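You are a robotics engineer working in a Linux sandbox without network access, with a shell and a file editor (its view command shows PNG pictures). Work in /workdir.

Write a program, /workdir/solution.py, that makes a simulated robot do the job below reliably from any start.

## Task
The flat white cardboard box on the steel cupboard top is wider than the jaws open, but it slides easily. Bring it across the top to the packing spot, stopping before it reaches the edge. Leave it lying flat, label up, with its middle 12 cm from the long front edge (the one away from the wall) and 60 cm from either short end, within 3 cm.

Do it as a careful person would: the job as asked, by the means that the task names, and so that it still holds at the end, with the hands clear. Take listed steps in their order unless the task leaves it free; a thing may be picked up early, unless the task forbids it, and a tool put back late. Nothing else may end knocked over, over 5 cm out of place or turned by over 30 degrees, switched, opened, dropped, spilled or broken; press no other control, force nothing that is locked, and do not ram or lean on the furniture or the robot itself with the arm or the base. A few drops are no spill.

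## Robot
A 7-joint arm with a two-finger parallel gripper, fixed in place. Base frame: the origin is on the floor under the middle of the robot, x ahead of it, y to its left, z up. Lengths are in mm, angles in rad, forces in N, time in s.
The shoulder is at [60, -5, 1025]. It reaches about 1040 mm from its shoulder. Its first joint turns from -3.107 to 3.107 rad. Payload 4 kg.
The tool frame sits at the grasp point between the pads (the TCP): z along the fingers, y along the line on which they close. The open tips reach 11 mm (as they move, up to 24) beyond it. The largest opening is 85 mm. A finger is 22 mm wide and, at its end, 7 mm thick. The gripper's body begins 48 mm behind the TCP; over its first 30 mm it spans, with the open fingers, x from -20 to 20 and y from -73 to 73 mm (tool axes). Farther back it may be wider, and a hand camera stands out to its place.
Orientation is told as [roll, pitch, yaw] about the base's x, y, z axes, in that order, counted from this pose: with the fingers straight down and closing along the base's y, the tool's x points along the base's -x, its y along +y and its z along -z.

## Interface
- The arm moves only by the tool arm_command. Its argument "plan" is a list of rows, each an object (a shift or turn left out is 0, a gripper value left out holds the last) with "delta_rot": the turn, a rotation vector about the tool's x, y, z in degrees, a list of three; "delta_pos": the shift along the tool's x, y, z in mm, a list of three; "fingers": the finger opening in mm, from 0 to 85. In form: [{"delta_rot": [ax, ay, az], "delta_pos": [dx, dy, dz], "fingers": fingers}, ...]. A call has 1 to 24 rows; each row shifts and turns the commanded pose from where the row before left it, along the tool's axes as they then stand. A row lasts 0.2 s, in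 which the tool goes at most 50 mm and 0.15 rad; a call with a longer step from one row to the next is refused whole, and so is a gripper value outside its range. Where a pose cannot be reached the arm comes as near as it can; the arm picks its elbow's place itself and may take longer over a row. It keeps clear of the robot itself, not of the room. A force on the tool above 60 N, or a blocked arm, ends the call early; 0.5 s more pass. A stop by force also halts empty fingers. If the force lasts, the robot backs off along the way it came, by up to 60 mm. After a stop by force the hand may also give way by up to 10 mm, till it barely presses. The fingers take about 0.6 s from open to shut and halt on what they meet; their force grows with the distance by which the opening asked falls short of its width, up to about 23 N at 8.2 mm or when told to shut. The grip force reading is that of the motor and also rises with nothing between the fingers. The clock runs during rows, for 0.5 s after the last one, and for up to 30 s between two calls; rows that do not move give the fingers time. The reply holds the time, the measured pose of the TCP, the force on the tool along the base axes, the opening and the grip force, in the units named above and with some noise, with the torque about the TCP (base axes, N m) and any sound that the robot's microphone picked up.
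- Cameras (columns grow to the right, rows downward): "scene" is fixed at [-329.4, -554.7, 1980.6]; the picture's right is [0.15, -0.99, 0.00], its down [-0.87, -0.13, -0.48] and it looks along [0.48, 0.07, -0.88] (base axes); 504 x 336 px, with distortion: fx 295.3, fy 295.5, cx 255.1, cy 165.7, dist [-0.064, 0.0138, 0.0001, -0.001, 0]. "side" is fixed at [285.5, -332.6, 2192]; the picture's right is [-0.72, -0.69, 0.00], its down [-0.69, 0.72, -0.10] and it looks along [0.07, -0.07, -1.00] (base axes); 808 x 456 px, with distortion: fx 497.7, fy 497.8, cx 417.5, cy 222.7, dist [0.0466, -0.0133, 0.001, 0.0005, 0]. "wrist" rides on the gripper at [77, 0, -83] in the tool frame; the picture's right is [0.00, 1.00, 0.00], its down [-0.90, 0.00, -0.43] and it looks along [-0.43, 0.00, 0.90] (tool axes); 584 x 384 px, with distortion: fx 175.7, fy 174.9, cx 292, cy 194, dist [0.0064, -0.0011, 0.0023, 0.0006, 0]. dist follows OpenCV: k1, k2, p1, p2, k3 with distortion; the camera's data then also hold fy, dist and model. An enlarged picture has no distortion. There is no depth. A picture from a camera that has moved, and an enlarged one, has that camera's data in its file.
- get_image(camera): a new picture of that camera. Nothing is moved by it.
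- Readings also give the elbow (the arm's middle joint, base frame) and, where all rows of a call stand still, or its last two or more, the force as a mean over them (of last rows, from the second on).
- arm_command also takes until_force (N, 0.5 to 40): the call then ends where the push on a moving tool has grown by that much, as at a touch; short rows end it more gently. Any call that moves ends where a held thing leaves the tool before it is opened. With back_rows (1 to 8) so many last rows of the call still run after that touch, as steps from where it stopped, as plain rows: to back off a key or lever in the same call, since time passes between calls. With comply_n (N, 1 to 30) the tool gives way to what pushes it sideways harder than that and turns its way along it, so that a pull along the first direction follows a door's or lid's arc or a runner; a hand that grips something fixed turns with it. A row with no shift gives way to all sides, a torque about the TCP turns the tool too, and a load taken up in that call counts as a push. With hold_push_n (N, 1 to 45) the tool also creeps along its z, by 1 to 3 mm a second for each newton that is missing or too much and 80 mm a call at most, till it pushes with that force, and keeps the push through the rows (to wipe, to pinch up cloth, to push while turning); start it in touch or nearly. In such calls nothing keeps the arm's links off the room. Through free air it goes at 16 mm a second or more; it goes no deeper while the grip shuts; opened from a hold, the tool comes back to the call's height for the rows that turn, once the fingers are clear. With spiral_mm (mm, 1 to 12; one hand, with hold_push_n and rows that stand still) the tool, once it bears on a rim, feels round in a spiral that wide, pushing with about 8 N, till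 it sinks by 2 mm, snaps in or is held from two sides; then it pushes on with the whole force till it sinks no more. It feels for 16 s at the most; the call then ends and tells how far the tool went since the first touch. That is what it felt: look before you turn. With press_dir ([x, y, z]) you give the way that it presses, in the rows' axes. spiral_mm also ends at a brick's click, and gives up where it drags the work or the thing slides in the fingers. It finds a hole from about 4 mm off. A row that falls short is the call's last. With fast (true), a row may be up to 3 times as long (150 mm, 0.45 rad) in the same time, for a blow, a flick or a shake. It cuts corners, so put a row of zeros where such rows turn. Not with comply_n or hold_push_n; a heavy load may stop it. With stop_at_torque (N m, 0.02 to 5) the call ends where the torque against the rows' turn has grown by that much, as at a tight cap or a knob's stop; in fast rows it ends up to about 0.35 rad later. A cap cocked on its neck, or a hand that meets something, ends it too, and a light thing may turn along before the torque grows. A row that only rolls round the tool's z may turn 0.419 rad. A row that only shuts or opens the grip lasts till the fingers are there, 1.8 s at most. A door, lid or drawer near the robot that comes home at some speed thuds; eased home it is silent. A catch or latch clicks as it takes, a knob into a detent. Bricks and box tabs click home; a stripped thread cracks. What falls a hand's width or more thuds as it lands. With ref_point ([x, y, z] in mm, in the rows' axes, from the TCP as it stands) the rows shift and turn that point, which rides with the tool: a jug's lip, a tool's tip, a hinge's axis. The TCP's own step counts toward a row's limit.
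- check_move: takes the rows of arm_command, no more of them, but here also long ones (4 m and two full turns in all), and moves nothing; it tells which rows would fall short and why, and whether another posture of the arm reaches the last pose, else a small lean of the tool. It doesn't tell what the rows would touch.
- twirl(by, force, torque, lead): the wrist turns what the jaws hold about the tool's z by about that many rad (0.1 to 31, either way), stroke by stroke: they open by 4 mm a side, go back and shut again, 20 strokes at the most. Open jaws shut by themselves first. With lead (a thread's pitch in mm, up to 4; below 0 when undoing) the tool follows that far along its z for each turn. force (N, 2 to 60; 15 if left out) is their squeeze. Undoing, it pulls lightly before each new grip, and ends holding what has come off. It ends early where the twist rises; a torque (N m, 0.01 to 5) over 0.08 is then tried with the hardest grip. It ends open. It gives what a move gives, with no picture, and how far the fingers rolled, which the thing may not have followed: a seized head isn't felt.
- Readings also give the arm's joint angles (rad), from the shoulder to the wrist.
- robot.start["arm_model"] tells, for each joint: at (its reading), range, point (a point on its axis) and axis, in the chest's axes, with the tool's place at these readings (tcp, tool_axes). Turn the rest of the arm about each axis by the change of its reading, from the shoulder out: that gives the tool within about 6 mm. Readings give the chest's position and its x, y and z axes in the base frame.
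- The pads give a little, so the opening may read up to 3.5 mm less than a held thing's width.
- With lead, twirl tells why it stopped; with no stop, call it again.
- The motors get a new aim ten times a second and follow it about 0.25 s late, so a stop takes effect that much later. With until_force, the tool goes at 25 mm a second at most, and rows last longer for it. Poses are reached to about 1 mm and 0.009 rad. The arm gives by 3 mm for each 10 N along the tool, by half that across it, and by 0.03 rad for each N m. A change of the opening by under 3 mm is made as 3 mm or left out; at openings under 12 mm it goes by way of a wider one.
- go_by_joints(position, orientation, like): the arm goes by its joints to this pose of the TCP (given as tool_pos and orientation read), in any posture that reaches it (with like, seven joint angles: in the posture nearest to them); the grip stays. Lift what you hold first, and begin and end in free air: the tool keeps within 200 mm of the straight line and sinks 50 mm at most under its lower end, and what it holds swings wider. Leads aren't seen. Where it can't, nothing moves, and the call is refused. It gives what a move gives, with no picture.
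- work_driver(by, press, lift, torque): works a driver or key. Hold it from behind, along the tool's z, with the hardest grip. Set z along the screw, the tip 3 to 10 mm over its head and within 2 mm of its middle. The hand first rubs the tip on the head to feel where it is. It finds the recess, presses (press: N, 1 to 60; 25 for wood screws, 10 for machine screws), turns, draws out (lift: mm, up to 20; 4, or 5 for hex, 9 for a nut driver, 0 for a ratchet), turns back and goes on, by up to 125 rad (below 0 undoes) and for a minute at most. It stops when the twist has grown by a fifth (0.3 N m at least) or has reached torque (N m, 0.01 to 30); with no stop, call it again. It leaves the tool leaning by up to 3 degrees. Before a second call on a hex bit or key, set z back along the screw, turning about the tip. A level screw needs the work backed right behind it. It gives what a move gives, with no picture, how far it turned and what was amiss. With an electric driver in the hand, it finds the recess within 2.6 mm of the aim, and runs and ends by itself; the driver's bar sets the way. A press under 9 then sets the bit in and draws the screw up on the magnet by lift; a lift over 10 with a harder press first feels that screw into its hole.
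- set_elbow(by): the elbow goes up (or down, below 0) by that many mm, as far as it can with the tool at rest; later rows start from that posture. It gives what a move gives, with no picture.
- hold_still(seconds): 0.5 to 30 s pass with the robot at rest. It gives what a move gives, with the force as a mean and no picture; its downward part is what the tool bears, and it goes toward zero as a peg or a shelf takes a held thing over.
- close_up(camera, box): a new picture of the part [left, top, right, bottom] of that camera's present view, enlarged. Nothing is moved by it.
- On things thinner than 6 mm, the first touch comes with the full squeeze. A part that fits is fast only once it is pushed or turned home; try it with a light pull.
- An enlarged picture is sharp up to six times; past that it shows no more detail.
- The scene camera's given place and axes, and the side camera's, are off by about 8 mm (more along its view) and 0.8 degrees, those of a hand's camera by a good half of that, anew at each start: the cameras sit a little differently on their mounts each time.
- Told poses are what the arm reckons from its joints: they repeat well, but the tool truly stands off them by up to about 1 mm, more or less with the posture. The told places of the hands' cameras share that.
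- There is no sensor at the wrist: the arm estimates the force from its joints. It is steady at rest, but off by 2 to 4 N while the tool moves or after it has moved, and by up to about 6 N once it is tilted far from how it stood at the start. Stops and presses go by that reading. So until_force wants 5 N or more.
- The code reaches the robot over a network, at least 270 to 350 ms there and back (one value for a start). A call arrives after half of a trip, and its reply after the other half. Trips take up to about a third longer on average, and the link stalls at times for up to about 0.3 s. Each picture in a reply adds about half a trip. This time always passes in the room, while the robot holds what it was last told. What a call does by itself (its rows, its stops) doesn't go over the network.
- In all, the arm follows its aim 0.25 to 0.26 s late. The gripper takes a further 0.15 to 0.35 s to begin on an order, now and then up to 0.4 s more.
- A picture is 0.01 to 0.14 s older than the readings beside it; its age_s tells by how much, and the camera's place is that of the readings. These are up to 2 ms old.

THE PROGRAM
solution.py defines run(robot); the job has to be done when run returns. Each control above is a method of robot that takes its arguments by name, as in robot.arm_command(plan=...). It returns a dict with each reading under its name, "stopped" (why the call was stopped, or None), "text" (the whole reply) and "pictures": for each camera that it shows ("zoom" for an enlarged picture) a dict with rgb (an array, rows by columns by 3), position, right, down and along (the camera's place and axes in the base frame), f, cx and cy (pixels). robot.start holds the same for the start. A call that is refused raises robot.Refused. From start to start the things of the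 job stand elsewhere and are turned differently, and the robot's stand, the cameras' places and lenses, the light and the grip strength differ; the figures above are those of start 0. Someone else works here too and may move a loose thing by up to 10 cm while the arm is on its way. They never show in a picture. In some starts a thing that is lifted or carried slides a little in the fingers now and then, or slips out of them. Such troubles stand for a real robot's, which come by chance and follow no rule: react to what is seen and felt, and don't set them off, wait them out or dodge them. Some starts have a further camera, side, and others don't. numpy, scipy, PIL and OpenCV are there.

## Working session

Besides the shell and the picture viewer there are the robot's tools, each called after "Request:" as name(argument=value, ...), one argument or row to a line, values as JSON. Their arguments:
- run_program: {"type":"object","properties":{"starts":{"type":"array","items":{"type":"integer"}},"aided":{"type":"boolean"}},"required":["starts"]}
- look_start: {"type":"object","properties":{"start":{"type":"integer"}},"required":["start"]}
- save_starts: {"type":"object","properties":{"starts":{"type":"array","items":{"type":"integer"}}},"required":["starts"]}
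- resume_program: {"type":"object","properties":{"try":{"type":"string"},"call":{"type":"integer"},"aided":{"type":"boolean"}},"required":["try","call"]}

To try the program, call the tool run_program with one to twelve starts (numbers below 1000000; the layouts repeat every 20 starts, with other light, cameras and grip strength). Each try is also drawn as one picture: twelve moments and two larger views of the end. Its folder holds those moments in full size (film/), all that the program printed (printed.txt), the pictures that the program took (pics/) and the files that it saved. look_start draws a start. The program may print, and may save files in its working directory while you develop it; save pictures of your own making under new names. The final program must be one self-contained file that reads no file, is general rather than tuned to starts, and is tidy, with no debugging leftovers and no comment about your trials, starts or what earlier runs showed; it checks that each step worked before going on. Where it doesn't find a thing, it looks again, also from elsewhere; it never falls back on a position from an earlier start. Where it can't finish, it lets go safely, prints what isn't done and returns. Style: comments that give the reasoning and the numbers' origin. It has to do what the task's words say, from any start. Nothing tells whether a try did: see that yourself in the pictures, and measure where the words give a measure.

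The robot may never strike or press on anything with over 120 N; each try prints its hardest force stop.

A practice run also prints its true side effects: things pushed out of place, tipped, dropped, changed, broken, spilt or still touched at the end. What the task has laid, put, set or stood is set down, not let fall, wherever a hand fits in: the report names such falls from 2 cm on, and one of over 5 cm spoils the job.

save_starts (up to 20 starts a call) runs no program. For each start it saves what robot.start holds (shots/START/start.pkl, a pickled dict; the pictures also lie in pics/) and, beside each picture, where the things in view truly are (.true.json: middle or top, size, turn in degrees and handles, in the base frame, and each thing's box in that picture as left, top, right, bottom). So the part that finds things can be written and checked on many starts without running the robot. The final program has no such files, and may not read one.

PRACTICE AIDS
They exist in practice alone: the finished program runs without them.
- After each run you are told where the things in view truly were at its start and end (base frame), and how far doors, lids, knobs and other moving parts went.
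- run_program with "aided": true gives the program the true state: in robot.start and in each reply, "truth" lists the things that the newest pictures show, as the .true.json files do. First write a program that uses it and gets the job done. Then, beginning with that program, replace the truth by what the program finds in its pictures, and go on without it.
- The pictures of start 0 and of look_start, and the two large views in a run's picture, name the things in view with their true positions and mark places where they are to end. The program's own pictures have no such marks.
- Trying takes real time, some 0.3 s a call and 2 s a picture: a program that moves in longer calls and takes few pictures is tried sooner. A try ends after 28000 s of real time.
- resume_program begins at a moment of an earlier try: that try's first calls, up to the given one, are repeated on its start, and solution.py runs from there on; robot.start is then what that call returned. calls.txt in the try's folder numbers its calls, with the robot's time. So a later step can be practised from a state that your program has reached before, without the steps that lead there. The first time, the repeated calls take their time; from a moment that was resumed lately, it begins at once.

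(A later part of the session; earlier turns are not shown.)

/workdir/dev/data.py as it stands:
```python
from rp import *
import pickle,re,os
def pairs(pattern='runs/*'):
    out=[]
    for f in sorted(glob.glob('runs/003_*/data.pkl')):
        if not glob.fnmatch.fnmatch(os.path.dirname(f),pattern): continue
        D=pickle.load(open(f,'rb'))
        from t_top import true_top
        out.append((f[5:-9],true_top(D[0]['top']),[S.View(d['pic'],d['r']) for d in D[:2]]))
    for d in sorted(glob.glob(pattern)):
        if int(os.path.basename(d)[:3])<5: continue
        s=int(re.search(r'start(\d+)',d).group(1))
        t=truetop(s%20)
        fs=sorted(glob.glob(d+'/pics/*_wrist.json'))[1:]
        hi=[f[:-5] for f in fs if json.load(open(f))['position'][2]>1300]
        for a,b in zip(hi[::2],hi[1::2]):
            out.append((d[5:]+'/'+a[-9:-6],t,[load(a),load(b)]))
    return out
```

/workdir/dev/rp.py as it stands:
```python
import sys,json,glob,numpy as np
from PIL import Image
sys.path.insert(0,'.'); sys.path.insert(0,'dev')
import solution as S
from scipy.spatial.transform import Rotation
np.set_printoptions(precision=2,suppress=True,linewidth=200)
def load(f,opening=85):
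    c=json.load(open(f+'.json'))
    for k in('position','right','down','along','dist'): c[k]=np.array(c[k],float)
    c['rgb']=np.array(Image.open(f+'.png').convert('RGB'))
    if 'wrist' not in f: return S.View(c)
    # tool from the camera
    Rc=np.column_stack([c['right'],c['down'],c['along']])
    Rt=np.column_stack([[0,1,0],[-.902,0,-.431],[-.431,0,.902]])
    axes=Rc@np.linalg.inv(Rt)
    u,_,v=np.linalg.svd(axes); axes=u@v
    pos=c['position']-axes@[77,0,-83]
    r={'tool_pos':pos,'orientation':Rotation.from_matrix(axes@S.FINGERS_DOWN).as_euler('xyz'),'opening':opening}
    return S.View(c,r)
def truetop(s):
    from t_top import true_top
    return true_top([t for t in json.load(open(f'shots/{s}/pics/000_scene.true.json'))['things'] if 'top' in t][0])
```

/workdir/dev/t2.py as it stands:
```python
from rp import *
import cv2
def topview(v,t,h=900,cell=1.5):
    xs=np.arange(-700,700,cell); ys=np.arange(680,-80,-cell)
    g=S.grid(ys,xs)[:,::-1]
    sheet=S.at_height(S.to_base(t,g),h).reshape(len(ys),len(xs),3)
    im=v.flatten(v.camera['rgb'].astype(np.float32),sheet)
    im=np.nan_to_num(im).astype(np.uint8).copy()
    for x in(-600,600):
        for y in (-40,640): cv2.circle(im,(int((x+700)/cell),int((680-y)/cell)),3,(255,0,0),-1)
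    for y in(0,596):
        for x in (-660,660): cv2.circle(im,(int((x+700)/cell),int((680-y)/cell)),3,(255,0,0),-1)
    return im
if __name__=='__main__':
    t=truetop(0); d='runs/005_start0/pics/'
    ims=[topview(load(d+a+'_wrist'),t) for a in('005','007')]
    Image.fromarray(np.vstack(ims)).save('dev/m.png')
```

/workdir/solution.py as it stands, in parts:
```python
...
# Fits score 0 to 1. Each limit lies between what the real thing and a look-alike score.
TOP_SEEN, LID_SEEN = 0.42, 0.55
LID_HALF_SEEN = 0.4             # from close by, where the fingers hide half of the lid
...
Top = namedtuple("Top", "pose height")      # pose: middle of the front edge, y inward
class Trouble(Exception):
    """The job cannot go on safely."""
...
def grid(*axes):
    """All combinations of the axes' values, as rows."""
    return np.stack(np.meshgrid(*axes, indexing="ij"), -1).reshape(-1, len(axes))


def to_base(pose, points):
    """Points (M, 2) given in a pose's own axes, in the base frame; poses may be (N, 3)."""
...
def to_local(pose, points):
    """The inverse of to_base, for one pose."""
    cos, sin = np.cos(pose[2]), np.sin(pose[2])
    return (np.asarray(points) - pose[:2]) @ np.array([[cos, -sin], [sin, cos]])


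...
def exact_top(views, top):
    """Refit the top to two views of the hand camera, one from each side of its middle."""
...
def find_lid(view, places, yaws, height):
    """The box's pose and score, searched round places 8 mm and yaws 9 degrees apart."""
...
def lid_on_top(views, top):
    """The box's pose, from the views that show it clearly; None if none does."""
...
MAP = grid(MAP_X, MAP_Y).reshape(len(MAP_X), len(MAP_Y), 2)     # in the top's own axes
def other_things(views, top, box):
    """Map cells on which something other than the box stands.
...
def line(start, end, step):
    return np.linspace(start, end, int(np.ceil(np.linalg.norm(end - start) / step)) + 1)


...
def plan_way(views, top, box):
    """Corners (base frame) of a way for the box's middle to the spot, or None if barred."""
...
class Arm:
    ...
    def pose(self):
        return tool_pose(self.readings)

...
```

Request:
run_program(
  starts=[110,111,112,113,114,115,116,117,118,119,130,150],
)

```text
start 110: the program ran to its end; ended at 82 s after 29 calls; force stops 0; side effects: none; picture: runs/007_start110/film.png
truly, at the start (base frame, mm): sample box middle [744.0, -501.0, 917.0], turned -135.0 degrees; supply cupboard top top [444.0, -585.0, 900.0], turned -135.0 degrees; sample scale tare button middle [575.0, -144.0, 919.0], slid to -0.0 (shut 0.0, open 2.0); sample scale middle [675.0, -165.0, 909.0], turned -135.0 degrees
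truly, at the end (base frame, mm): sample box middle [324.0, -469.0, 917.0], turned -136.0 degrees; supply cupboard top top [444.0, -585.0, 900.0], turned -135.0 degrees; sample scale tare button middle [575.0, -144.0, 919.0], slid to -0.0 (shut 0.0, open 2.0)
truly, parts that move: sample scale tare button slides from 0 (shut) to 2 (open) mm: -0 at the start, -0 to -0 on the way, -0 at the end
The box lies 445 mm from the front edge, -272 mm from midway between the ends: 424 mm from the spot.
The box lies 123 mm from the front edge, +2 mm from midway between the ends: 4 mm from the spot.
Done: the box lies at the packing spot and the hand is clear.

start 111: the program ran to its end; ended at 76 s after 25 calls; force stops 0; side effects: none; picture: runs/007_start111/film.png
truly, at the start (base frame, mm): sample box middle [590.0, -383.0, 917.0], turned -135.0 degrees; supply cupboard top top [444.0, -585.0, 900.0], turned -135.0 degrees; sample scale tare button middle [575.0, -143.0, 919.0], slid to -0.0 (shut 0.0, open 2.0); sample scale middle [675.0, -165.0, 909.0], turned -135.0 degrees
truly, at the end (base frame, mm): sample box middle [326.0, -461.0, 917.0], turned -137.0 degrees; supply cupboard top top [444.0, -585.0, 900.0], turned -135.0 degrees; sample scale tare button middle [575.0, -143.0, 919.0], slid to -0.0 (shut 0.0, open 2.0)
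truly, parts that move: sample scale tare button slides from 0 (shut) to 2 (open) mm: -0 at the start, -0 to -0 on the way, -0 at the end
The box lies 255 mm from the front edge, -246 mm from midway between the ends: 281 mm from the spot.
The box lies 122 mm from the front edge, -7 mm from midway between the ends: 8 mm from the spot.
Done: the box lies at the packing spot and the hand is clear.

start 112: the program ran to its end; ended at 107 s after 36 calls; force stops 0; side effects: none; picture: runs/007_start112/film.png
truly, at the start (base frame, mm): sample box middle [481.0, -609.0, 917.0], turned -135.0 degrees; supply cupboard top top [444.0, -656.0, 900.0], turned -135.0 degrees
truly, at the end (base frame, mm): sample box middle [326.0, -539.0, 917.0], turned -129.0 degrees; supply cupboard top top [444.0, -656.0, 900.0], turned -135.0 degrees; sample scale tare button middle [575.0, -214.0, 919.0], slid to -0.0 (shut 0.0, open 2.0)
truly, parts that move: sample scale tare button slides from 0 (shut) to 2 (open) mm: -0 at the start, -0 to -0 on the way, -0 at the end
The box lies 287 mm from the front edge, -60 mm from midway between the ends: 177 mm from the spot.
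The box is not under the hand as expected; looking again.
The box lies 287 mm from the front edge, -139 mm from midway between the ends: 217 mm from the spot.
The box lies 125 mm from the front edge, -1 mm from midway between the ends: 5 mm from the spot.
Done: the box lies at the packing spot and the hand is clear.

start 113: the program ran to its end; ended at 66 s after 23 calls; force stops 0; side effects: none; picture: runs/007_start113/film.png
truly, at the start (base frame, mm): sample box middle [463.0, -439.0, 917.0], turned -135.0 degrees; supply cupboard top top [444.0, -656.0, 900.0], turned -135.0 degrees; sample scale tare button middle [575.0, -214.0, 919.0], slid to -0.0 (shut 0.0, open 2.0)
truly, at the end (base frame, mm): sample box middle [325.0, -528.0, 917.0], turned -138.0 degrees; supply cupboard top top [444.0, -656.0, 900.0], turned -135.0 degrees; sample scale tare button middle [575.0, -214.0, 919.0], slid to -0.0 (shut 0.0, open 2.0)
truly, parts that move: sample scale tare button slides from 0 (shut) to 2 (open) mm: -0 at the start, -0 to -0 on the way, -0 at the end
The box lies 154 mm from the front edge, -167 mm from midway between the ends: 170 mm from the spot.
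The box lies 118 mm from the front edge, -5 mm from midway between the ends: 5 mm from the spot.
Done: the box lies at the packing spot and the hand is clear.

start 114: the program ran to its end; ended at 67 s after 23 calls; force stops 0; side effects: none; picture: runs/007_start114/film.png
truly, at the start (base frame, mm): sample box middle [401.0, -402.0, 917.0], turned -135.0 degrees; supply cupboard top top [444.0, -656.0, 900.0], turned -135.0 degrees; sample scale tare button middle [575.0, -214.0, 919.0], slid to -0.0 (shut 0.0, open 2.0); sample scale middle [675.0, -236.0, 909.0], turned -135.0 degrees
truly, at the end (base frame, mm): sample box middle [322.0, -537.0, 917.0], turned -136.0 degrees; supply cupboard top top [444.0, -656.0, 900.0], turned -135.0 degrees; sample scale tare button middle [575.0, -214.0, 919.0], slid to -0.0 (shut 0.0, open 2.0)
truly, parts that move: sample scale tare button slides from 0 (shut) to 2 (open) mm: -0 at the start, -0 to -0 on the way, -0 at the end; left supply cupboard sliding door slides from 0 (shut) to 440 (open) mm: 0 at the start, 0 to 0 on the way, 0 at the end
The box lies 82 mm from the front edge, -154 mm from midway between the ends: 159 mm from the spot.
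The box lies 125 mm from the front edge, -1 mm from midway between the ends: 5 mm from the spot.
Done: the box lies at the packing spot and the hand is clear.

start 115: the program ran to its end; ended at 61 s after 21 calls; force stops 0; side effects: none; picture: runs/007_start115/film.png
truly, at the start (base frame, mm): sample box middle [364.0, -588.0, 917.0], turned -135.0 degrees; supply cupboard top top [444.0, -656.0, 900.0], turned -135.0 degrees
truly, at the end (base frame, mm): sample box middle [319.0, -536.0, 917.0], turned -135.0 degrees; supply cupboard top top [444.0, -656.0, 900.0], turned -135.0 degrees; sample scale tare button middle [575.0, -214.0, 919.0], slid to -0.0 (shut 0.0, open 2.0)
truly, parts that move: sample scale tare button slides from 0 (shut) to 2 (open) mm: -0 at the start, -0 to -0 on the way, -0 at the end
The box lies 192 mm from the front edge, +7 mm from midway between the ends: 72 mm from the spot.
The box lies 122 mm from the front edge, +1 mm from midway between the ends: 2 mm from the spot.
Done: the box lies at the packing spot and the hand is clear.

start 116: the program ran to its end; ended at 65 s after 23 calls; force stops 0; side effects: none; picture: runs/007_start116/film.png
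truly, at the start (base frame, mm): sample box middle [421.0, -467.0, 917.0], turned -135.0 degrees; supply cupboard top top [409.0, -692.0, 900.0], turned -135.0 degrees; sample scale tare button middle [540.0, -250.0, 919.0], slid to -0.0 (shut 0.0, open 2.0); sample scale middle [639.0, -272.0, 909.0], turned -135.0 degrees
truly, at the end (base frame, mm): sample box middle [287.0, -566.0, 917.0], turned -138.0 degrees; supply cupboard top top [409.0, -692.0, 900.0], turned -135.0 degrees; sample scale tare button middle [540.0, -250.0, 919.0], slid to -0.0 (shut 0.0, open 2.0)
truly, parts that move: sample scale tare button slides from 0 (shut) to 2 (open) mm: -0 at the start, -0 to -0 on the way, -0 at the end
The box lies 146 mm from the front edge, -167 mm from midway between the ends: 169 mm from the spot.
The box lies 119 mm from the front edge, -3 mm from midway between the ends: 4 mm from the spot.
Done: the box lies at the packing spot and the hand is clear.

start 117: the program ran to its end; ended at 63 s after 21 calls; force stops 0; side effects: none; picture: runs/007_start117/film.png
truly, at the start (base frame, mm): sample box middle [420.0, -499.0, 917.0], turned -135.0 degrees; supply cupboard top top [444.0, -656.0, 900.0], turned -135.0 degrees
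truly, at the end (base frame, mm): sample box middle [327.0, -532.0, 917.0], turned -136.0 degrees; supply cupboard top top [444.0, -656.0, 900.0], turned -135.0 degrees; sample scale tare button middle [575.0, -214.0, 919.0], slid to -0.0 (shut 0.0, open 2.0)
truly, parts that move: sample scale tare button slides from 0 (shut) to 2 (open) mm: -0 at the start, -0 to -0 on the way, -0 at the end
The box lies 165 mm from the front edge, -91 mm from midway between the ends: 102 mm from the spot.
The box lies 121 mm from the front edge, -3 mm from midway between the ends: 4 mm from the spot.
Done: the box lies at the packing spot and the hand is clear.

start 118: the program ran to its end; ended at 91 s after 31 calls; force stops 0; side effects: none; picture: runs/007_start118/film.png
truly, at the start (base frame, mm): sample box middle [417.0, -490.0, 917.0], turned -135.0 degrees; supply cupboard top top [480.0, -691.0, 900.0], turned -135.0 degrees
truly, at the end (base frame, mm): sample box middle [362.0, -570.0, 917.0], turned -136.0 degrees; supply cupboard top top [480.0, -691.0, 900.0], turned -135.0 degrees; sample scale tare button middle [610.0, -249.0, 919.0], slid to -0.0 (shut 0.0, open 2.0)
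truly, parts that move: sample scale tare button slides from 0 (shut) to 2 (open) mm: -0 at the start, -0 to -0 on the way, -0 at the end
The box lies 100 mm from the front edge, -90 mm from midway between the ends: 92 mm from the spot.
The box is not under the hand as expected; looking again.
The box lies 72 mm from the front edge, -25 mm from midway between the ends: 54 mm from the spot.
The box lies 119 mm from the front edge, -3 mm from midway between the ends: 3 mm from the spot.
Done: the box lies at the packing spot and the hand is clear.

start 119: the program ran to its end; ended at 66 s after 23 calls; force stops 0; side effects: none; picture: runs/007_start119/film.png
truly, at the start (base frame, mm): sample box middle [392.0, -635.0, 917.0], turned -135.0 degrees; supply cupboard top top [409.0, -691.0, 900.0], turned -135.0 degrees; sample scale tare button middle [540.0, -249.0, 919.0], slid to -0.0 (shut 0.0, open 2.0); sample scale middle [639.0, -271.0, 909.0], turned -135.0 degrees
truly, at the end (base frame, mm): sample box middle [288.0, -568.0, 917.0], turned -135.0 degrees; supply cupboard top top [409.0, -691.0, 900.0], turned -135.0 degrees; sample scale tare button middle [540.0, -249.0, 919.0], slid to -0.0 (shut 0.0, open 2.0)
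truly, parts that move: sample scale tare button slides from 0 (shut) to 2 (open) mm: -0 at the start, -0 to -0 on the way, -0 at the end
The box lies 242 mm from the front edge, -27 mm from midway between the ends: 125 mm from the spot.
The box lies 119 mm from the front edge, -3 mm from midway between the ends: 3 mm from the spot.
Done: the box lies at the packing spot and the hand is clear.

start 130: the program ran to its end; ended at 83 s after 29 calls; force stops 0; side effects: none; picture: runs/007_start130/film.png
truly, at the start (base frame, mm): sample box middle [744.0, -500.0, 917.0], turned -135.0 degrees; supply cupboard top top [444.0, -585.0, 900.0], turned -135.0 degrees; sample scale tare button middle [575.0, -143.0, 919.0], slid to -0.0 (shut 0.0, open 2.0); sample scale middle [675.0, -165.0, 909.0], turned -135.0 degrees
truly, at the end (base frame, mm): sample box middle [327.0, -462.0, 917.0], turned -135.0 degrees; supply cupboard top top [444.0, -585.0, 900.0], turned -135.0 degrees; sample scale tare button middle [575.0, -143.0, 919.0], slid to -0.0 (shut 0.0, open 2.0)
truly, parts that move: sample scale tare button slides from 0 (shut) to 2 (open) mm: -0 at the start, -0 to -0 on the way, -0 at the end
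The box lies 447 mm from the front edge, -270 mm from midway between the ends: 424 mm from the spot.
The box lies 121 mm from the front edge, -1 mm from midway between the ends: 2 mm from the spot.
Done: the box lies at the packing spot and the hand is clear.

start 150: the program ran to its end; ended at 83 s after 29 calls; force stops 0; side effects: none; picture: runs/007_start150/film.png
truly, at the start (base frame, mm): sample box middle [744.0, -500.0, 917.0], turned -135.0 degrees; supply cupboard top top [444.0, -585.0, 900.0], turned -135.0 degrees; sample scale tare button middle [575.0, -143.0, 919.0], slid to -0.0 (shut 0.0, open 2.0); sample scale middle [675.0, -165.0, 909.0], turned -135.0 degrees
truly, at the end (base frame, mm): sample box middle [325.0, -461.0, 917.0], turned -137.0 degrees; supply cupboard top top [444.0, -585.0, 900.0], turned -135.0 degrees; sample scale tare button middle [575.0, -143.0, 919.0], slid to -0.0 (shut 0.0, open 2.0)
truly, parts that move: sample scale tare button slides from 0 (shut) to 2 (open) mm: -0 at the start, -0 to -0 on the way, -0 at the end
The box lies 446 mm from the front edge, -270 mm from midway between the ends: 423 mm from the spot.
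The box lies 120 mm from the front edge, -1 mm from midway between the ends: 1 mm from the spot.
Done: the box lies at the packing spot and the hand is clear.
```

```bash
cd /workdir && cat > dev/t11.py <<'E'
from data import *
from t2 import topview
import cv2
rows=[]
for pat in sys.argv[1:]:
    P=pairs(pat)
    ims=[]
    for name,t,views in (P[-2],P[-1]):
        top,sc=S.exact_top(views,S.Top(t,900.))
        box=S.lid_on_top(views,top)
        im=topview(views[1],top.pose,cell=2)
        px=lambda p:(int((p[0]+700)/2),int((680-p[1])/2))
        th=S.other_things(views,top,box)
        for p in S.MAP[th&~S.ndimage.binary_erosion(th)]: cv2.circle(im,px(p),1,(255,0,255),-1)
        way=S.plan_way(views,top,box)
        if way is not None:
            for a,b in zip(way,way[1:]):
                for p in S.line(a,b,40):
                    c=S.to_local(top.pose,S.to_base([*p,box[2]],np.array([[-1,-1],[1,-1],[1,1],[-1,1]])*S.BOX_HALF))
                    cv2.polylines(im,[np.array([px(q) for q in c])],True,(0,200,0),1)
        cv2.putText(im,name,(5,15),0,.5,(255,0,0),1)
        ims.append(im)
    rows.append(np.hstack(ims))
Image.fromarray(np.vstack(rows)).save('dev/m.png')
E
OMP_NUM_THREADS=1 python3 dev/t11.py 'runs/007_start110' 'runs/007_start111' 'runs/007_start112' 'runs/007_start150'
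```

```text
(no output)
```

View /workdir/dev/m.png

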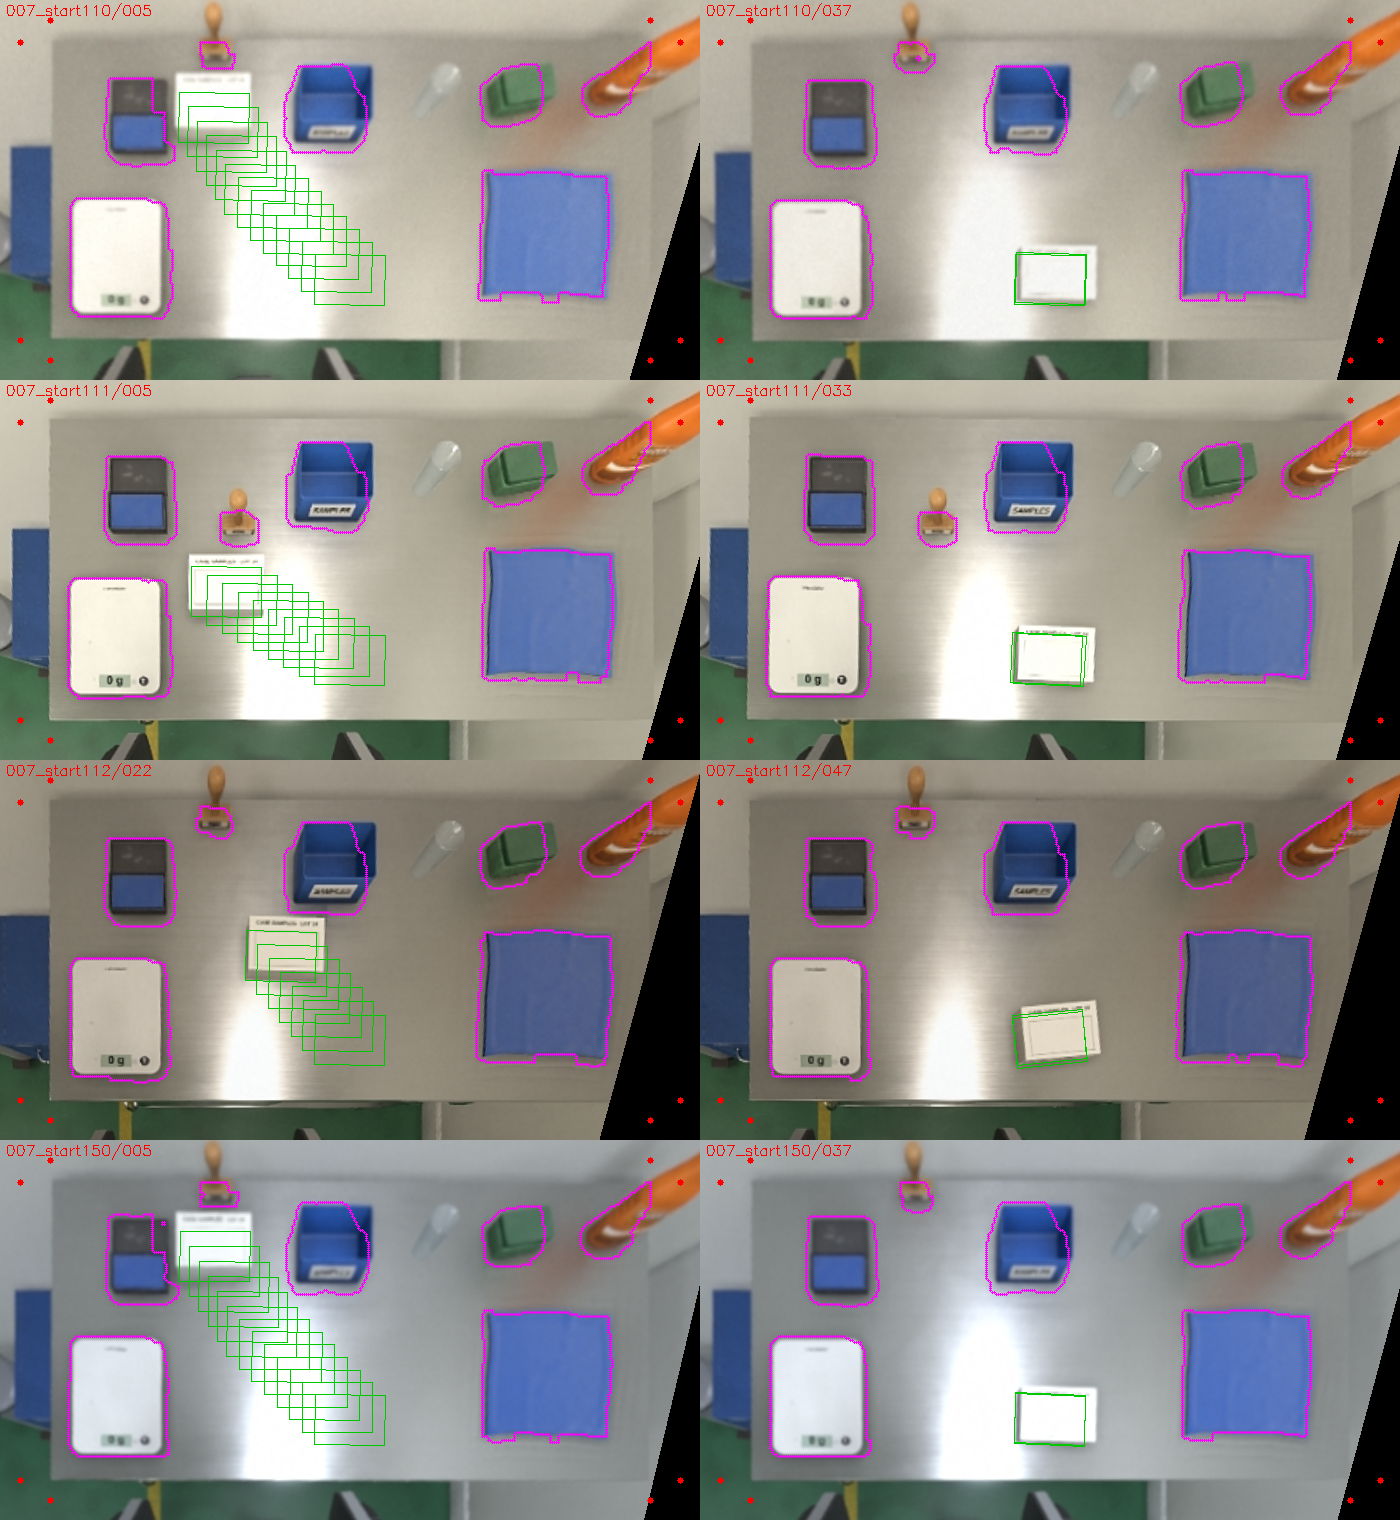

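View /workdir/runs/007_start110/film.png

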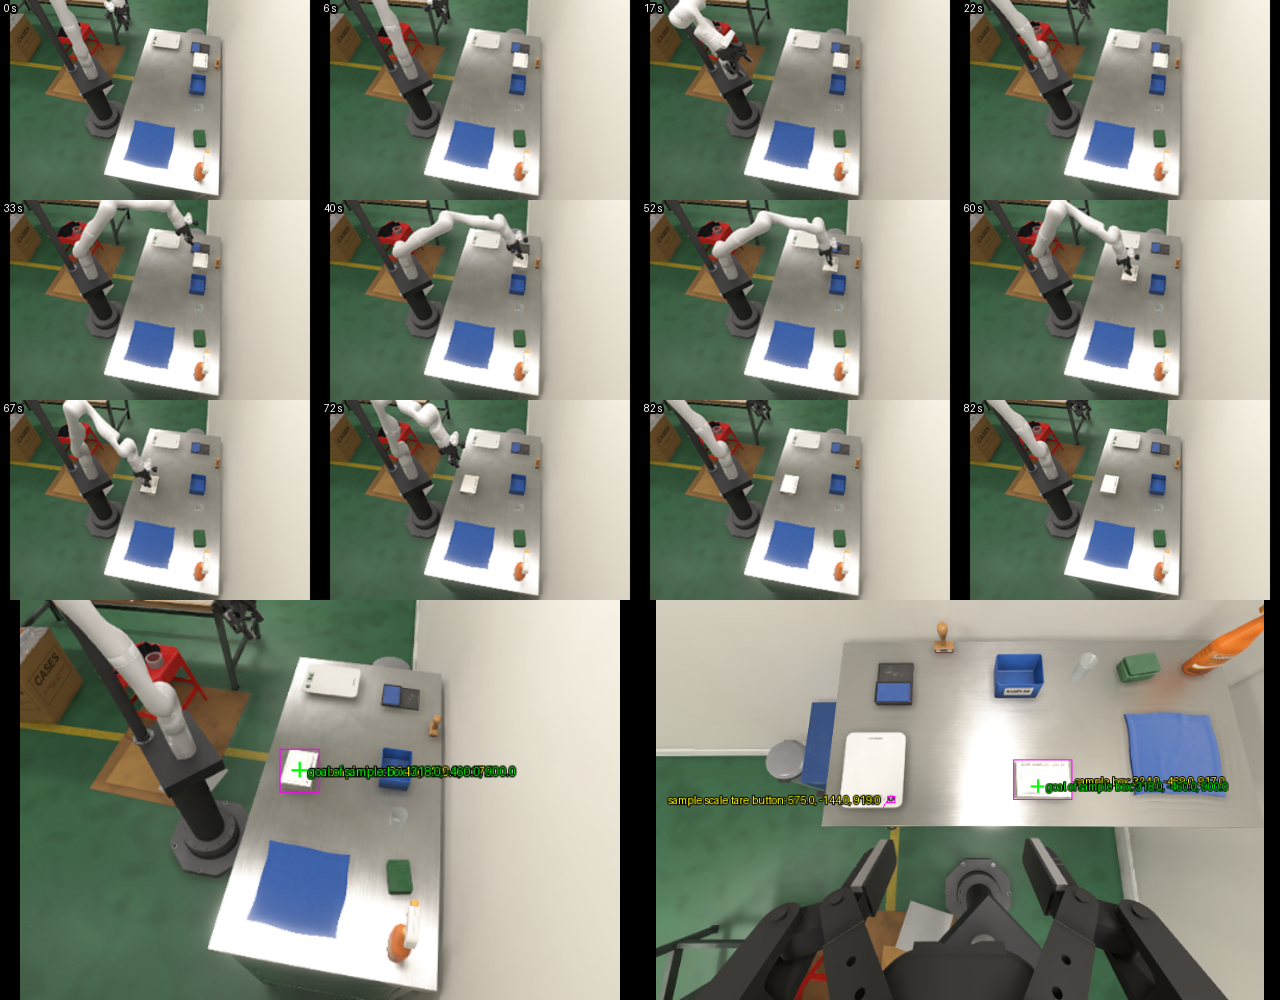

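```bash
cd /workdir && cat > dev/t12.py <<'E'
from data import *
for name,t,views in pairs(sys.argv[1]):
    top,sc=S.exact_top(views,S.Top(t,900.))
    places = S.to_base(top.pose, S.grid(np.arange(40 - 600, 600 - 40, 8),np.arange(24, S.TOP_DEPTH - 24, 8)))
    yaws = np.radians(np.arange(0, 360, 9))
    fits=[S.find_lid(v,places,yaws,935) for v in views]
    b=max(fits,key=lambda f:f[1])[0]
    far=places[np.linalg.norm(places-b[:2],axis=1)>110]
    false=[S.find_lid(v,far,yaws,935) for v in views]
    print(f'{name:18s} top {sc:.2f}',' '.join(f'{s:.2f}{S.to_local(top.pose,p[:2]).round()}{np.degrees(p[2]-top.pose[2]).round()%360:.0f}' for p,s in fits),' false',' '.join(f'{s:.2f}{S.to_local(top.pose,p[:2]).round()}' for p,s in false),flush=True)
E
(OMP_NUM_THREADS=1 python3 dev/t12.py 'runs/006_*' > dev/o1.txt &) ; OMP_NUM_THREADS=1 timeout 570 python3 dev/t12.py 'runs/007_*' > dev/o2.txt; cat dev/o1.txt dev/o2.txt
```

```text
006_start100/005   top 0.65 0.88[-135.  105.]0 0.57[-129.  107.]0  false 0.48[-385.  120.] 0.45[-406.  121.]
006_start100/029   top 0.63 0.87[ -7. 120.]359 0.81[ -4. 121.]358  false 0.48[-385.  120.] 0.45[-407.  119.]
006_start101/005   top 0.68 0.84[  2. 277.]0 0.83[  1. 273.]1  false 0.44[-394.  311.] 0.48[-114.  272.]
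006_start101/029   top 0.68 0.85[ -1. 126.]0 0.83[ -3. 120.]0  false 0.45[-393.  313.] 0.43[-399.  116.]
006_start102/005   top 0.71 0.85[-82. 161.]0 0.76[-76. 164.]0  false 0.47[-386.  116.] 0.44[-402.  118.]
006_start102/027   top 0.65 0.86[ -4. 122.]0 0.82[ -0. 125.]0  false 0.46[-383.  117.] 0.45[-399.  116.]
006_start103/005   top 0.66 0.79[-89. 193.]0 0.58[-83. 173.]179  false 0.46[-383.  123.] 0.43[-399.  118.]
006_start103/026   top 0.64 0.78[ -4. 134.]358 0.69[ -1. 130.]359  false 0.46[-384.  120.] 0.43[-399.  114.]
006_start103/048   top 0.63 0.79[ -3. 124.]359 0.74[  1. 121.]359  false 0.46[-383.  124.] 0.43[-399.  117.]
006_start104/005   top 0.67 0.85[-192.   91.]0 0.42[-325.  172.]90  false 0.48[-384.  123.] 0.42[-325.  153.]
006_start104/025   top 0.68 0.85[-179.  154.]358 0.64[-177.  151.]359  false 0.51[247.  33.] 0.44[-406.  116.]
006_start104/050   top 0.68 0.84[ -7. 120.]355 0.80[ -6. 117.]355  false 0.53[152.  33.] 0.45[-329.   67.]
006_start105/005   top 0.60 0.86[-232.   87.]0 0.59[-225.   86.]1  false 0.46[-395.  124.] 0.44[-407.  120.]
006_start105/030   top 0.57 0.87[ -9. 120.]356 0.84[  1. 119.]356  false 0.46[-394.  320.] 0.45[-406.  122.]
006_start106/005   top 0.63 0.79[-162.  179.]359 0.58[-169.  185.]0  false 0.43[-372.  181.] 0.43[-75. 327.]
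006_start106/029   top 0.60 0.82[ -3. 122.]358 0.67[ -8. 127.]358  false 0.43[-386.  303.] 0.43[-397.  120.]
006_start107/005   top 0.65 0.86[-76. 249.]0 0.79[-79. 247.]0  false 0.49[-377.  118.] 0.46[-399.  120.]
006_start107/030   top 0.63 0.87[  1. 124.]0 0.83[ -2. 121.]0  false 0.49[-375.  120.] 0.45[-398.  117.]
006_start108/005   top 0.64 0.82[ 24. 229.]0 0.81[ 15. 230.]0  false 0.47[-371.  117.] 0.45[-62. 323.]
006_start108/027   top 0.64 0.85[  4. 125.]0 0.82[ -3. 126.]0  false 0.48[-370.  118.] 0.44[-400.  119.]
006_start109/005   top 0.55 0.87[-79. 117.]0 0.74[-67. 117.]0  false 0.49[-383.  321.] 0.46[-178.   73.]
006_start109/020   top 0.61 0.87[-167.  100.]1 0.72[-154.  100.]1  false 0.55[148.  33.] 0.53[-303.   32.]
006_start109/045   top 0.61 0.85[ -7. 118.]357 0.85[  3. 118.]357  false 0.49[-397.  119.] 0.55[-206.   32.]
007_start110/005   top 0.67 0.73[-271.  442.]359 0.69[-273.  446.]0  false 0.44[-377.  118.] 0.42[-400.  122.]
007_start110/037   top 0.64 0.76[  3. 121.]359 0.68[  1. 125.]359  false 0.44[-375.  114.] 0.42[-398.  116.]
007_start111/005   top 0.64 0.85[-249.  253.]0 0.72[-246.  257.]0  false 0.53[-389.  310.] 0.45[-401.  120.]
007_start111/033   top 0.65 0.87[-10. 120.]358 0.83[ -5. 124.]358  false 0.47[-391.  120.] 0.46[-405.  123.]
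007_start112/005   top 0.72 0.87[-59. 285.]0 0.84[-60. 288.]0  false 0.59[218.  31.] 0.45[-404.  124.]
007_start112/022   top 0.66 0.87[-137.  285.]359 0.84[-140.  289.]359  false 0.57[156.  31.] 0.60[-212.   31.]
007_start112/047   top 0.66 0.87[  0. 124.]5 0.86[ -2. 127.]5  false 0.49[-383.  116.] 0.54[-208.   33.]
007_start113/005   top 0.64 0.83[-167.  157.]359 0.57[-167.  153.]359  false 0.47[-383.  122.] 0.46[-321.  191.]
007_start113/029   top 0.66 0.83[ -6. 119.]357 0.71[ -4. 116.]357  false 0.47[-383.  120.] 0.45[-321.  175.]
007_start114/005   top 0.62 0.88[-154.   82.]0 0.54[-148.   87.]0  false 0.47[-388.  117.] 0.43[-54. 340.]
007_start114/029   top 0.63 0.86[ -5. 123.]358 0.84[  2. 127.]358  false 0.47[-391.  120.] 0.44[-407.  126.]
007_start115/005   top 0.68 0.81[  4. 190.]1 0.80[ 10. 194.]1  false 0.48[-384.  118.] 0.44[-407.  119.]
007_start115/026   top 0.66 0.84[ -1. 119.]1 0.78[  6. 121.]1  false 0.48[-383.  116.] 0.41[-470.   78.]
007_start116/005   top 0.64 0.85[-170.  146.]0 0.57[-164.  146.]0  false 0.49[-390.  120.] 0.45[-400.  124.]
007_start116/029   top 0.64 0.85[ -5. 118.]357 0.82[ -1. 117.]356  false 0.49[-391.  119.] 0.46[-400.  116.]
007_start117/005   top 0.70 0.85[-92. 165.]0 0.70[-91. 166.]0  false 0.48[-379.  117.] 0.45[-71. 331.]
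007_start117/027   top 0.65 0.86[ -1. 120.]359 0.82[ -3. 121.]358  false 0.47[-377.  119.] 0.45[-71. 330.]
007_start118/005   top 0.62 0.81[-89. 100.]0 0.43[-393.  121.]268  false 0.54[287.  24.] 0.43[-393.  121.]
007_start118/018   top 0.63 0.81[-19.  71.]359 0.75[-33.  74.]359  false 0.48[-369.  114.] 0.53[-185.   33.]
007_start118/040   top 0.64 0.77[  2. 119.]359 0.77[-11. 121.]359  false 0.47[-369.  115.] 0.51[-233.   34.]
007_start119/005   top 0.65 0.80[-29. 242.]0 0.74[-27. 239.]0  false 0.49[190.  32.] 0.43[-399.  118.]
007_start119/029   top 0.65 0.80[ -2. 120.]0 0.76[ -2. 118.]359  false 0.47[187.  32.] 0.43[-401.  122.]
007_start130/005   top 0.67 0.83[-272.  449.]359 0.81[-268.  446.]0  false 0.48[-383.  118.] 0.43[-320.   72.]
007_start130/037   top 0.62 0.85[ -1. 122.]359 0.81[ -2. 121.]0  false 0.46[-396.  310.] 0.43[-317.  151.]
007_start150/005   top 0.66 0.78[-271.  447.]0 0.77[-269.  447.]0  false 0.45[-379.  120.] 0.41[-319.  154.]
007_start150/037   top 0.65 0.75[ -1. 122.]358 0.73[  0. 122.]358  false 0.41[-477.   40.] 0.42[-319.  153.]
```

```bash
cd /workdir && sed -i 's/^TOP_SEEN, LID_SEEN = 0.42, 0.55/TOP_SEEN, LID_SEEN = 0.42, 0.62/' solution.py && grep -n "^TOP_SEEN" solution.py && cp solution.py dev/solution_v2.py && cat >> solution.py <<'E'


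_run = run
def run(robot):
    # temporary: no side camera; first press too weak to draw the box
    global PRESS
    robot.start["pictures"].pop("side", None)
    PRESS = 1.0
    _run(robot)
E
tail -12 solution.py
```

```text
30:TOP_SEEN, LID_SEEN = 0.42, 0.62
                arm.rise(TOP_HEIGHT + CLEAR)
        except (Trouble, robot.Refused) as also:
            print(f"The hand could not be lifted clear: {also}.")


_run = run
def run(robot):
    # temporary: no side camera; first press too weak to draw the box
    global PRESS
    robot.start["pictures"].pop("side", None)
    PRESS = 1.0
    _run(robot)
```

Request:
run_program(
  starts=[34,10,23],
)

```text
start 34: the program ran to its end; ended at 119 s after 41 calls; force stops 0; side effects: none; picture: runs/008_start34/film.png
truly, at the start (base frame, mm): sample box middle [401.0, -402.0, 917.0], turned -135.0 degrees; supply cupboard top top [444.0, -656.0, 900.0], turned -135.0 degrees; sample scale tare button middle [575.0, -214.0, 919.0], slid to -0.0 (shut 0.0, open 2.0); sample scale middle [675.0, -236.0, 909.0], turned -135.0 degrees
truly, at the end (base frame, mm): sample box middle [323.0, -535.0, 917.0], turned -136.0 degrees; supply cupboard top top [444.0, -656.0, 900.0], turned -135.0 degrees; sample scale tare button middle [575.0, -214.0, 919.0], slid to -0.0 (shut 0.0, open 2.0)
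truly, parts that move: sample scale tare button slides from 0 (shut) to 2 (open) mm: -0 at the start, -0 to -0 on the way, -0 at the end; left supply cupboard sliding door slides from 0 (shut) to 440 (open) mm: 0 at the start, 0 to 0 on the way, 0 at the end
The box lies 84 mm from the front edge, -150 mm from midway between the ends: 154 mm from the spot.
The box is not seen to follow the fingertips; looking again.
The box lies 92 mm from the front edge, -112 mm from midway between the ends: 116 mm from the spot.
The box lies 121 mm from the front edge, -3 mm from midway between the ends: 3 mm from the spot.
Done: the box lies at the packing spot and the hand is clear.

start 10: the program ran to its end; ended at 123 s after 43 calls; force stops 0; side effects: none; picture: runs/008_start10/film.png
truly, at the start (base frame, mm): sample box middle [744.0, -500.0, 917.0], turned -135.0 degrees; supply cupboard top top [444.0, -585.0, 900.0], turned -135.0 degrees
truly, at the end (base frame, mm): sample box middle [333.0, -466.0, 917.0], turned -134.0 degrees; supply cupboard top top [444.0, -585.0, 900.0], turned -135.0 degrees; sample scale tare button middle [575.0, -143.0, 919.0], slid to -0.0 (shut 0.0, open 2.0)
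truly, parts that move: sample scale tare button slides from 0 (shut) to 2 (open) mm: -0 at the start, -0 to -0 on the way, -0 at the end
The box lies 439 mm from the front edge, -270 mm from midway between the ends: 418 mm from the spot.
The box is not seen to follow the fingertips; looking again.
The box lies 436 mm from the front edge, -268 mm from midway between the ends: 415 mm from the spot.
The box lies 127 mm from the front edge, -5 mm from midway between the ends: 9 mm from the spot.
Done: the box lies at the packing spot and the hand is clear.

start 23: the program ran to its end; ended at 102 s after 37 calls; force stops 0; side effects: none; picture: runs/008_start23/film.png
truly, at the start (base frame, mm): sample box middle [504.0, -522.0, 917.0], turned -135.0 degrees; supply cupboard top top [515.0, -656.0, 900.0], turned -135.0 degrees
truly, at the end (base frame, mm): sample box middle [395.0, -535.0, 917.0], turned -137.0 degrees; supply cupboard top top [515.0, -656.0, 900.0], turned -135.0 degrees; sample scale tare button middle [646.0, -214.0, 919.0], slid to -0.0 (shut 0.0, open 2.0)
truly, parts that move: sample scale tare button slides from 0 (shut) to 2 (open) mm: -0 at the start, -0 to -0 on the way, -0 at the end
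The box lies 190 mm from the front edge, -86 mm from midway between the ends: 110 mm from the spot.
The box is not seen to follow the fingertips; looking again.
The box lies 186 mm from the front edge, -82 mm from midway between the ends: 105 mm from the spot.
The box lies 122 mm from the front edge, -1 mm from midway between the ends: 2 mm from the spot.
Done: the box lies at the packing spot and the hand is clear.
```

```bash
cd /workdir && cp dev/solution_v2.py solution.py && cat >> solution.py <<'E'


_run, _slide = run, slide
def slide(arm, way, box, heading, force):
    print(_slide(arm, np.array([way[0], (way[0] + way[1]) / 2]), box, heading, force))
    raise Trouble("staged trouble in mid-slide")
def run(robot):
    # temporary: blank first pictures; trouble half way
    for p in robot.start["pictures"].values():
        p["rgb"] = np.full_like(p["rgb"], 128)
    _run(robot)
E
```

```text
(no output)
```

Request:
run_program(
  starts=[27,31],
)

```text
start 27: the program ran to its end; ended at 57 s after 19 calls; force stops 0; side effects: none; picture: runs/009_start27/film.png
truly, at the start (base frame, mm): sample box middle [507.0, -536.0, 917.0], turned -135.0 degrees; supply cupboard top top [480.0, -621.0, 900.0], turned -135.0 degrees
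truly, at the end (base frame, mm): sample box middle [432.0, -514.0, 917.0], turned -135.0 degrees; supply cupboard top top [480.0, -621.0, 900.0], turned -135.0 degrees; blue sample bin middle [618.0, -688.0, 927.0], turned -135.0 degrees; rubber stamp middle [757.0, -464.0, 939.0], turned -135.0 degrees; small clear cup middle [498.0, -837.0, 930.0], turned -45.0 degrees; sample scale tare button middle [610.0, -179.0, 919.0], slid to -0.0 (shut 0.0, open 2.0); sample scale middle [710.0, -201.0, 909.0], turned -135.0 degrees
truly, parts that move: sample scale tare button slides from 0 (shut) to 2 (open) mm: -0 at the start, -0 to -0 on the way, -0 at the end
The box lies 260 mm from the front edge, -80 mm from midway between the ends: 161 mm from the spot.
None
Not done: staged trouble in mid-slide.

start 31: the program ran to its end; ended at 64 s after 21 calls; force stops 0; side effects: none; picture: runs/009_start31/film.png
truly, at the start (base frame, mm): sample box middle [590.0, -383.0, 917.0], turned -135.0 degrees; supply cupboard top top [444.0, -585.0, 900.0], turned -135.0 degrees; sample scale tare button middle [575.0, -143.0, 919.0], slid to -0.0 (shut 0.0, open 2.0); rubber stamp middle [663.0, -488.0, 939.0], turned -135.0 degrees
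truly, at the end (base frame, mm): sample box middle [461.0, -422.0, 917.0], turned -135.0 degrees; supply cupboard top top [444.0, -585.0, 900.0], turned -135.0 degrees; rubber stamp middle [663.0, -488.0, 939.0], turned -135.0 degrees; blue sample bin middle [583.0, -653.0, 927.0], turned -135.0 degrees; sample scale tare button middle [575.0, -143.0, 919.0], slid to -0.0 (shut 0.0, open 2.0); sample scale middle [675.0, -165.0, 909.0], turned -135.0 degrees; small clear cup middle [463.0, -802.0, 930.0], turned -45.0 degrees; ink pad middle [844.0, -391.0, 908.0], turned -135.0 degrees
truly, parts that move: sample scale tare button slides from 0 (shut) to 2 (open) mm: -0 at the start, -0 to -0 on the way, -0 at the end
The box lies 254 mm from the front edge, -248 mm from midway between the ends: 282 mm from the spot.
None
Not done: staged trouble in mid-slide.
```

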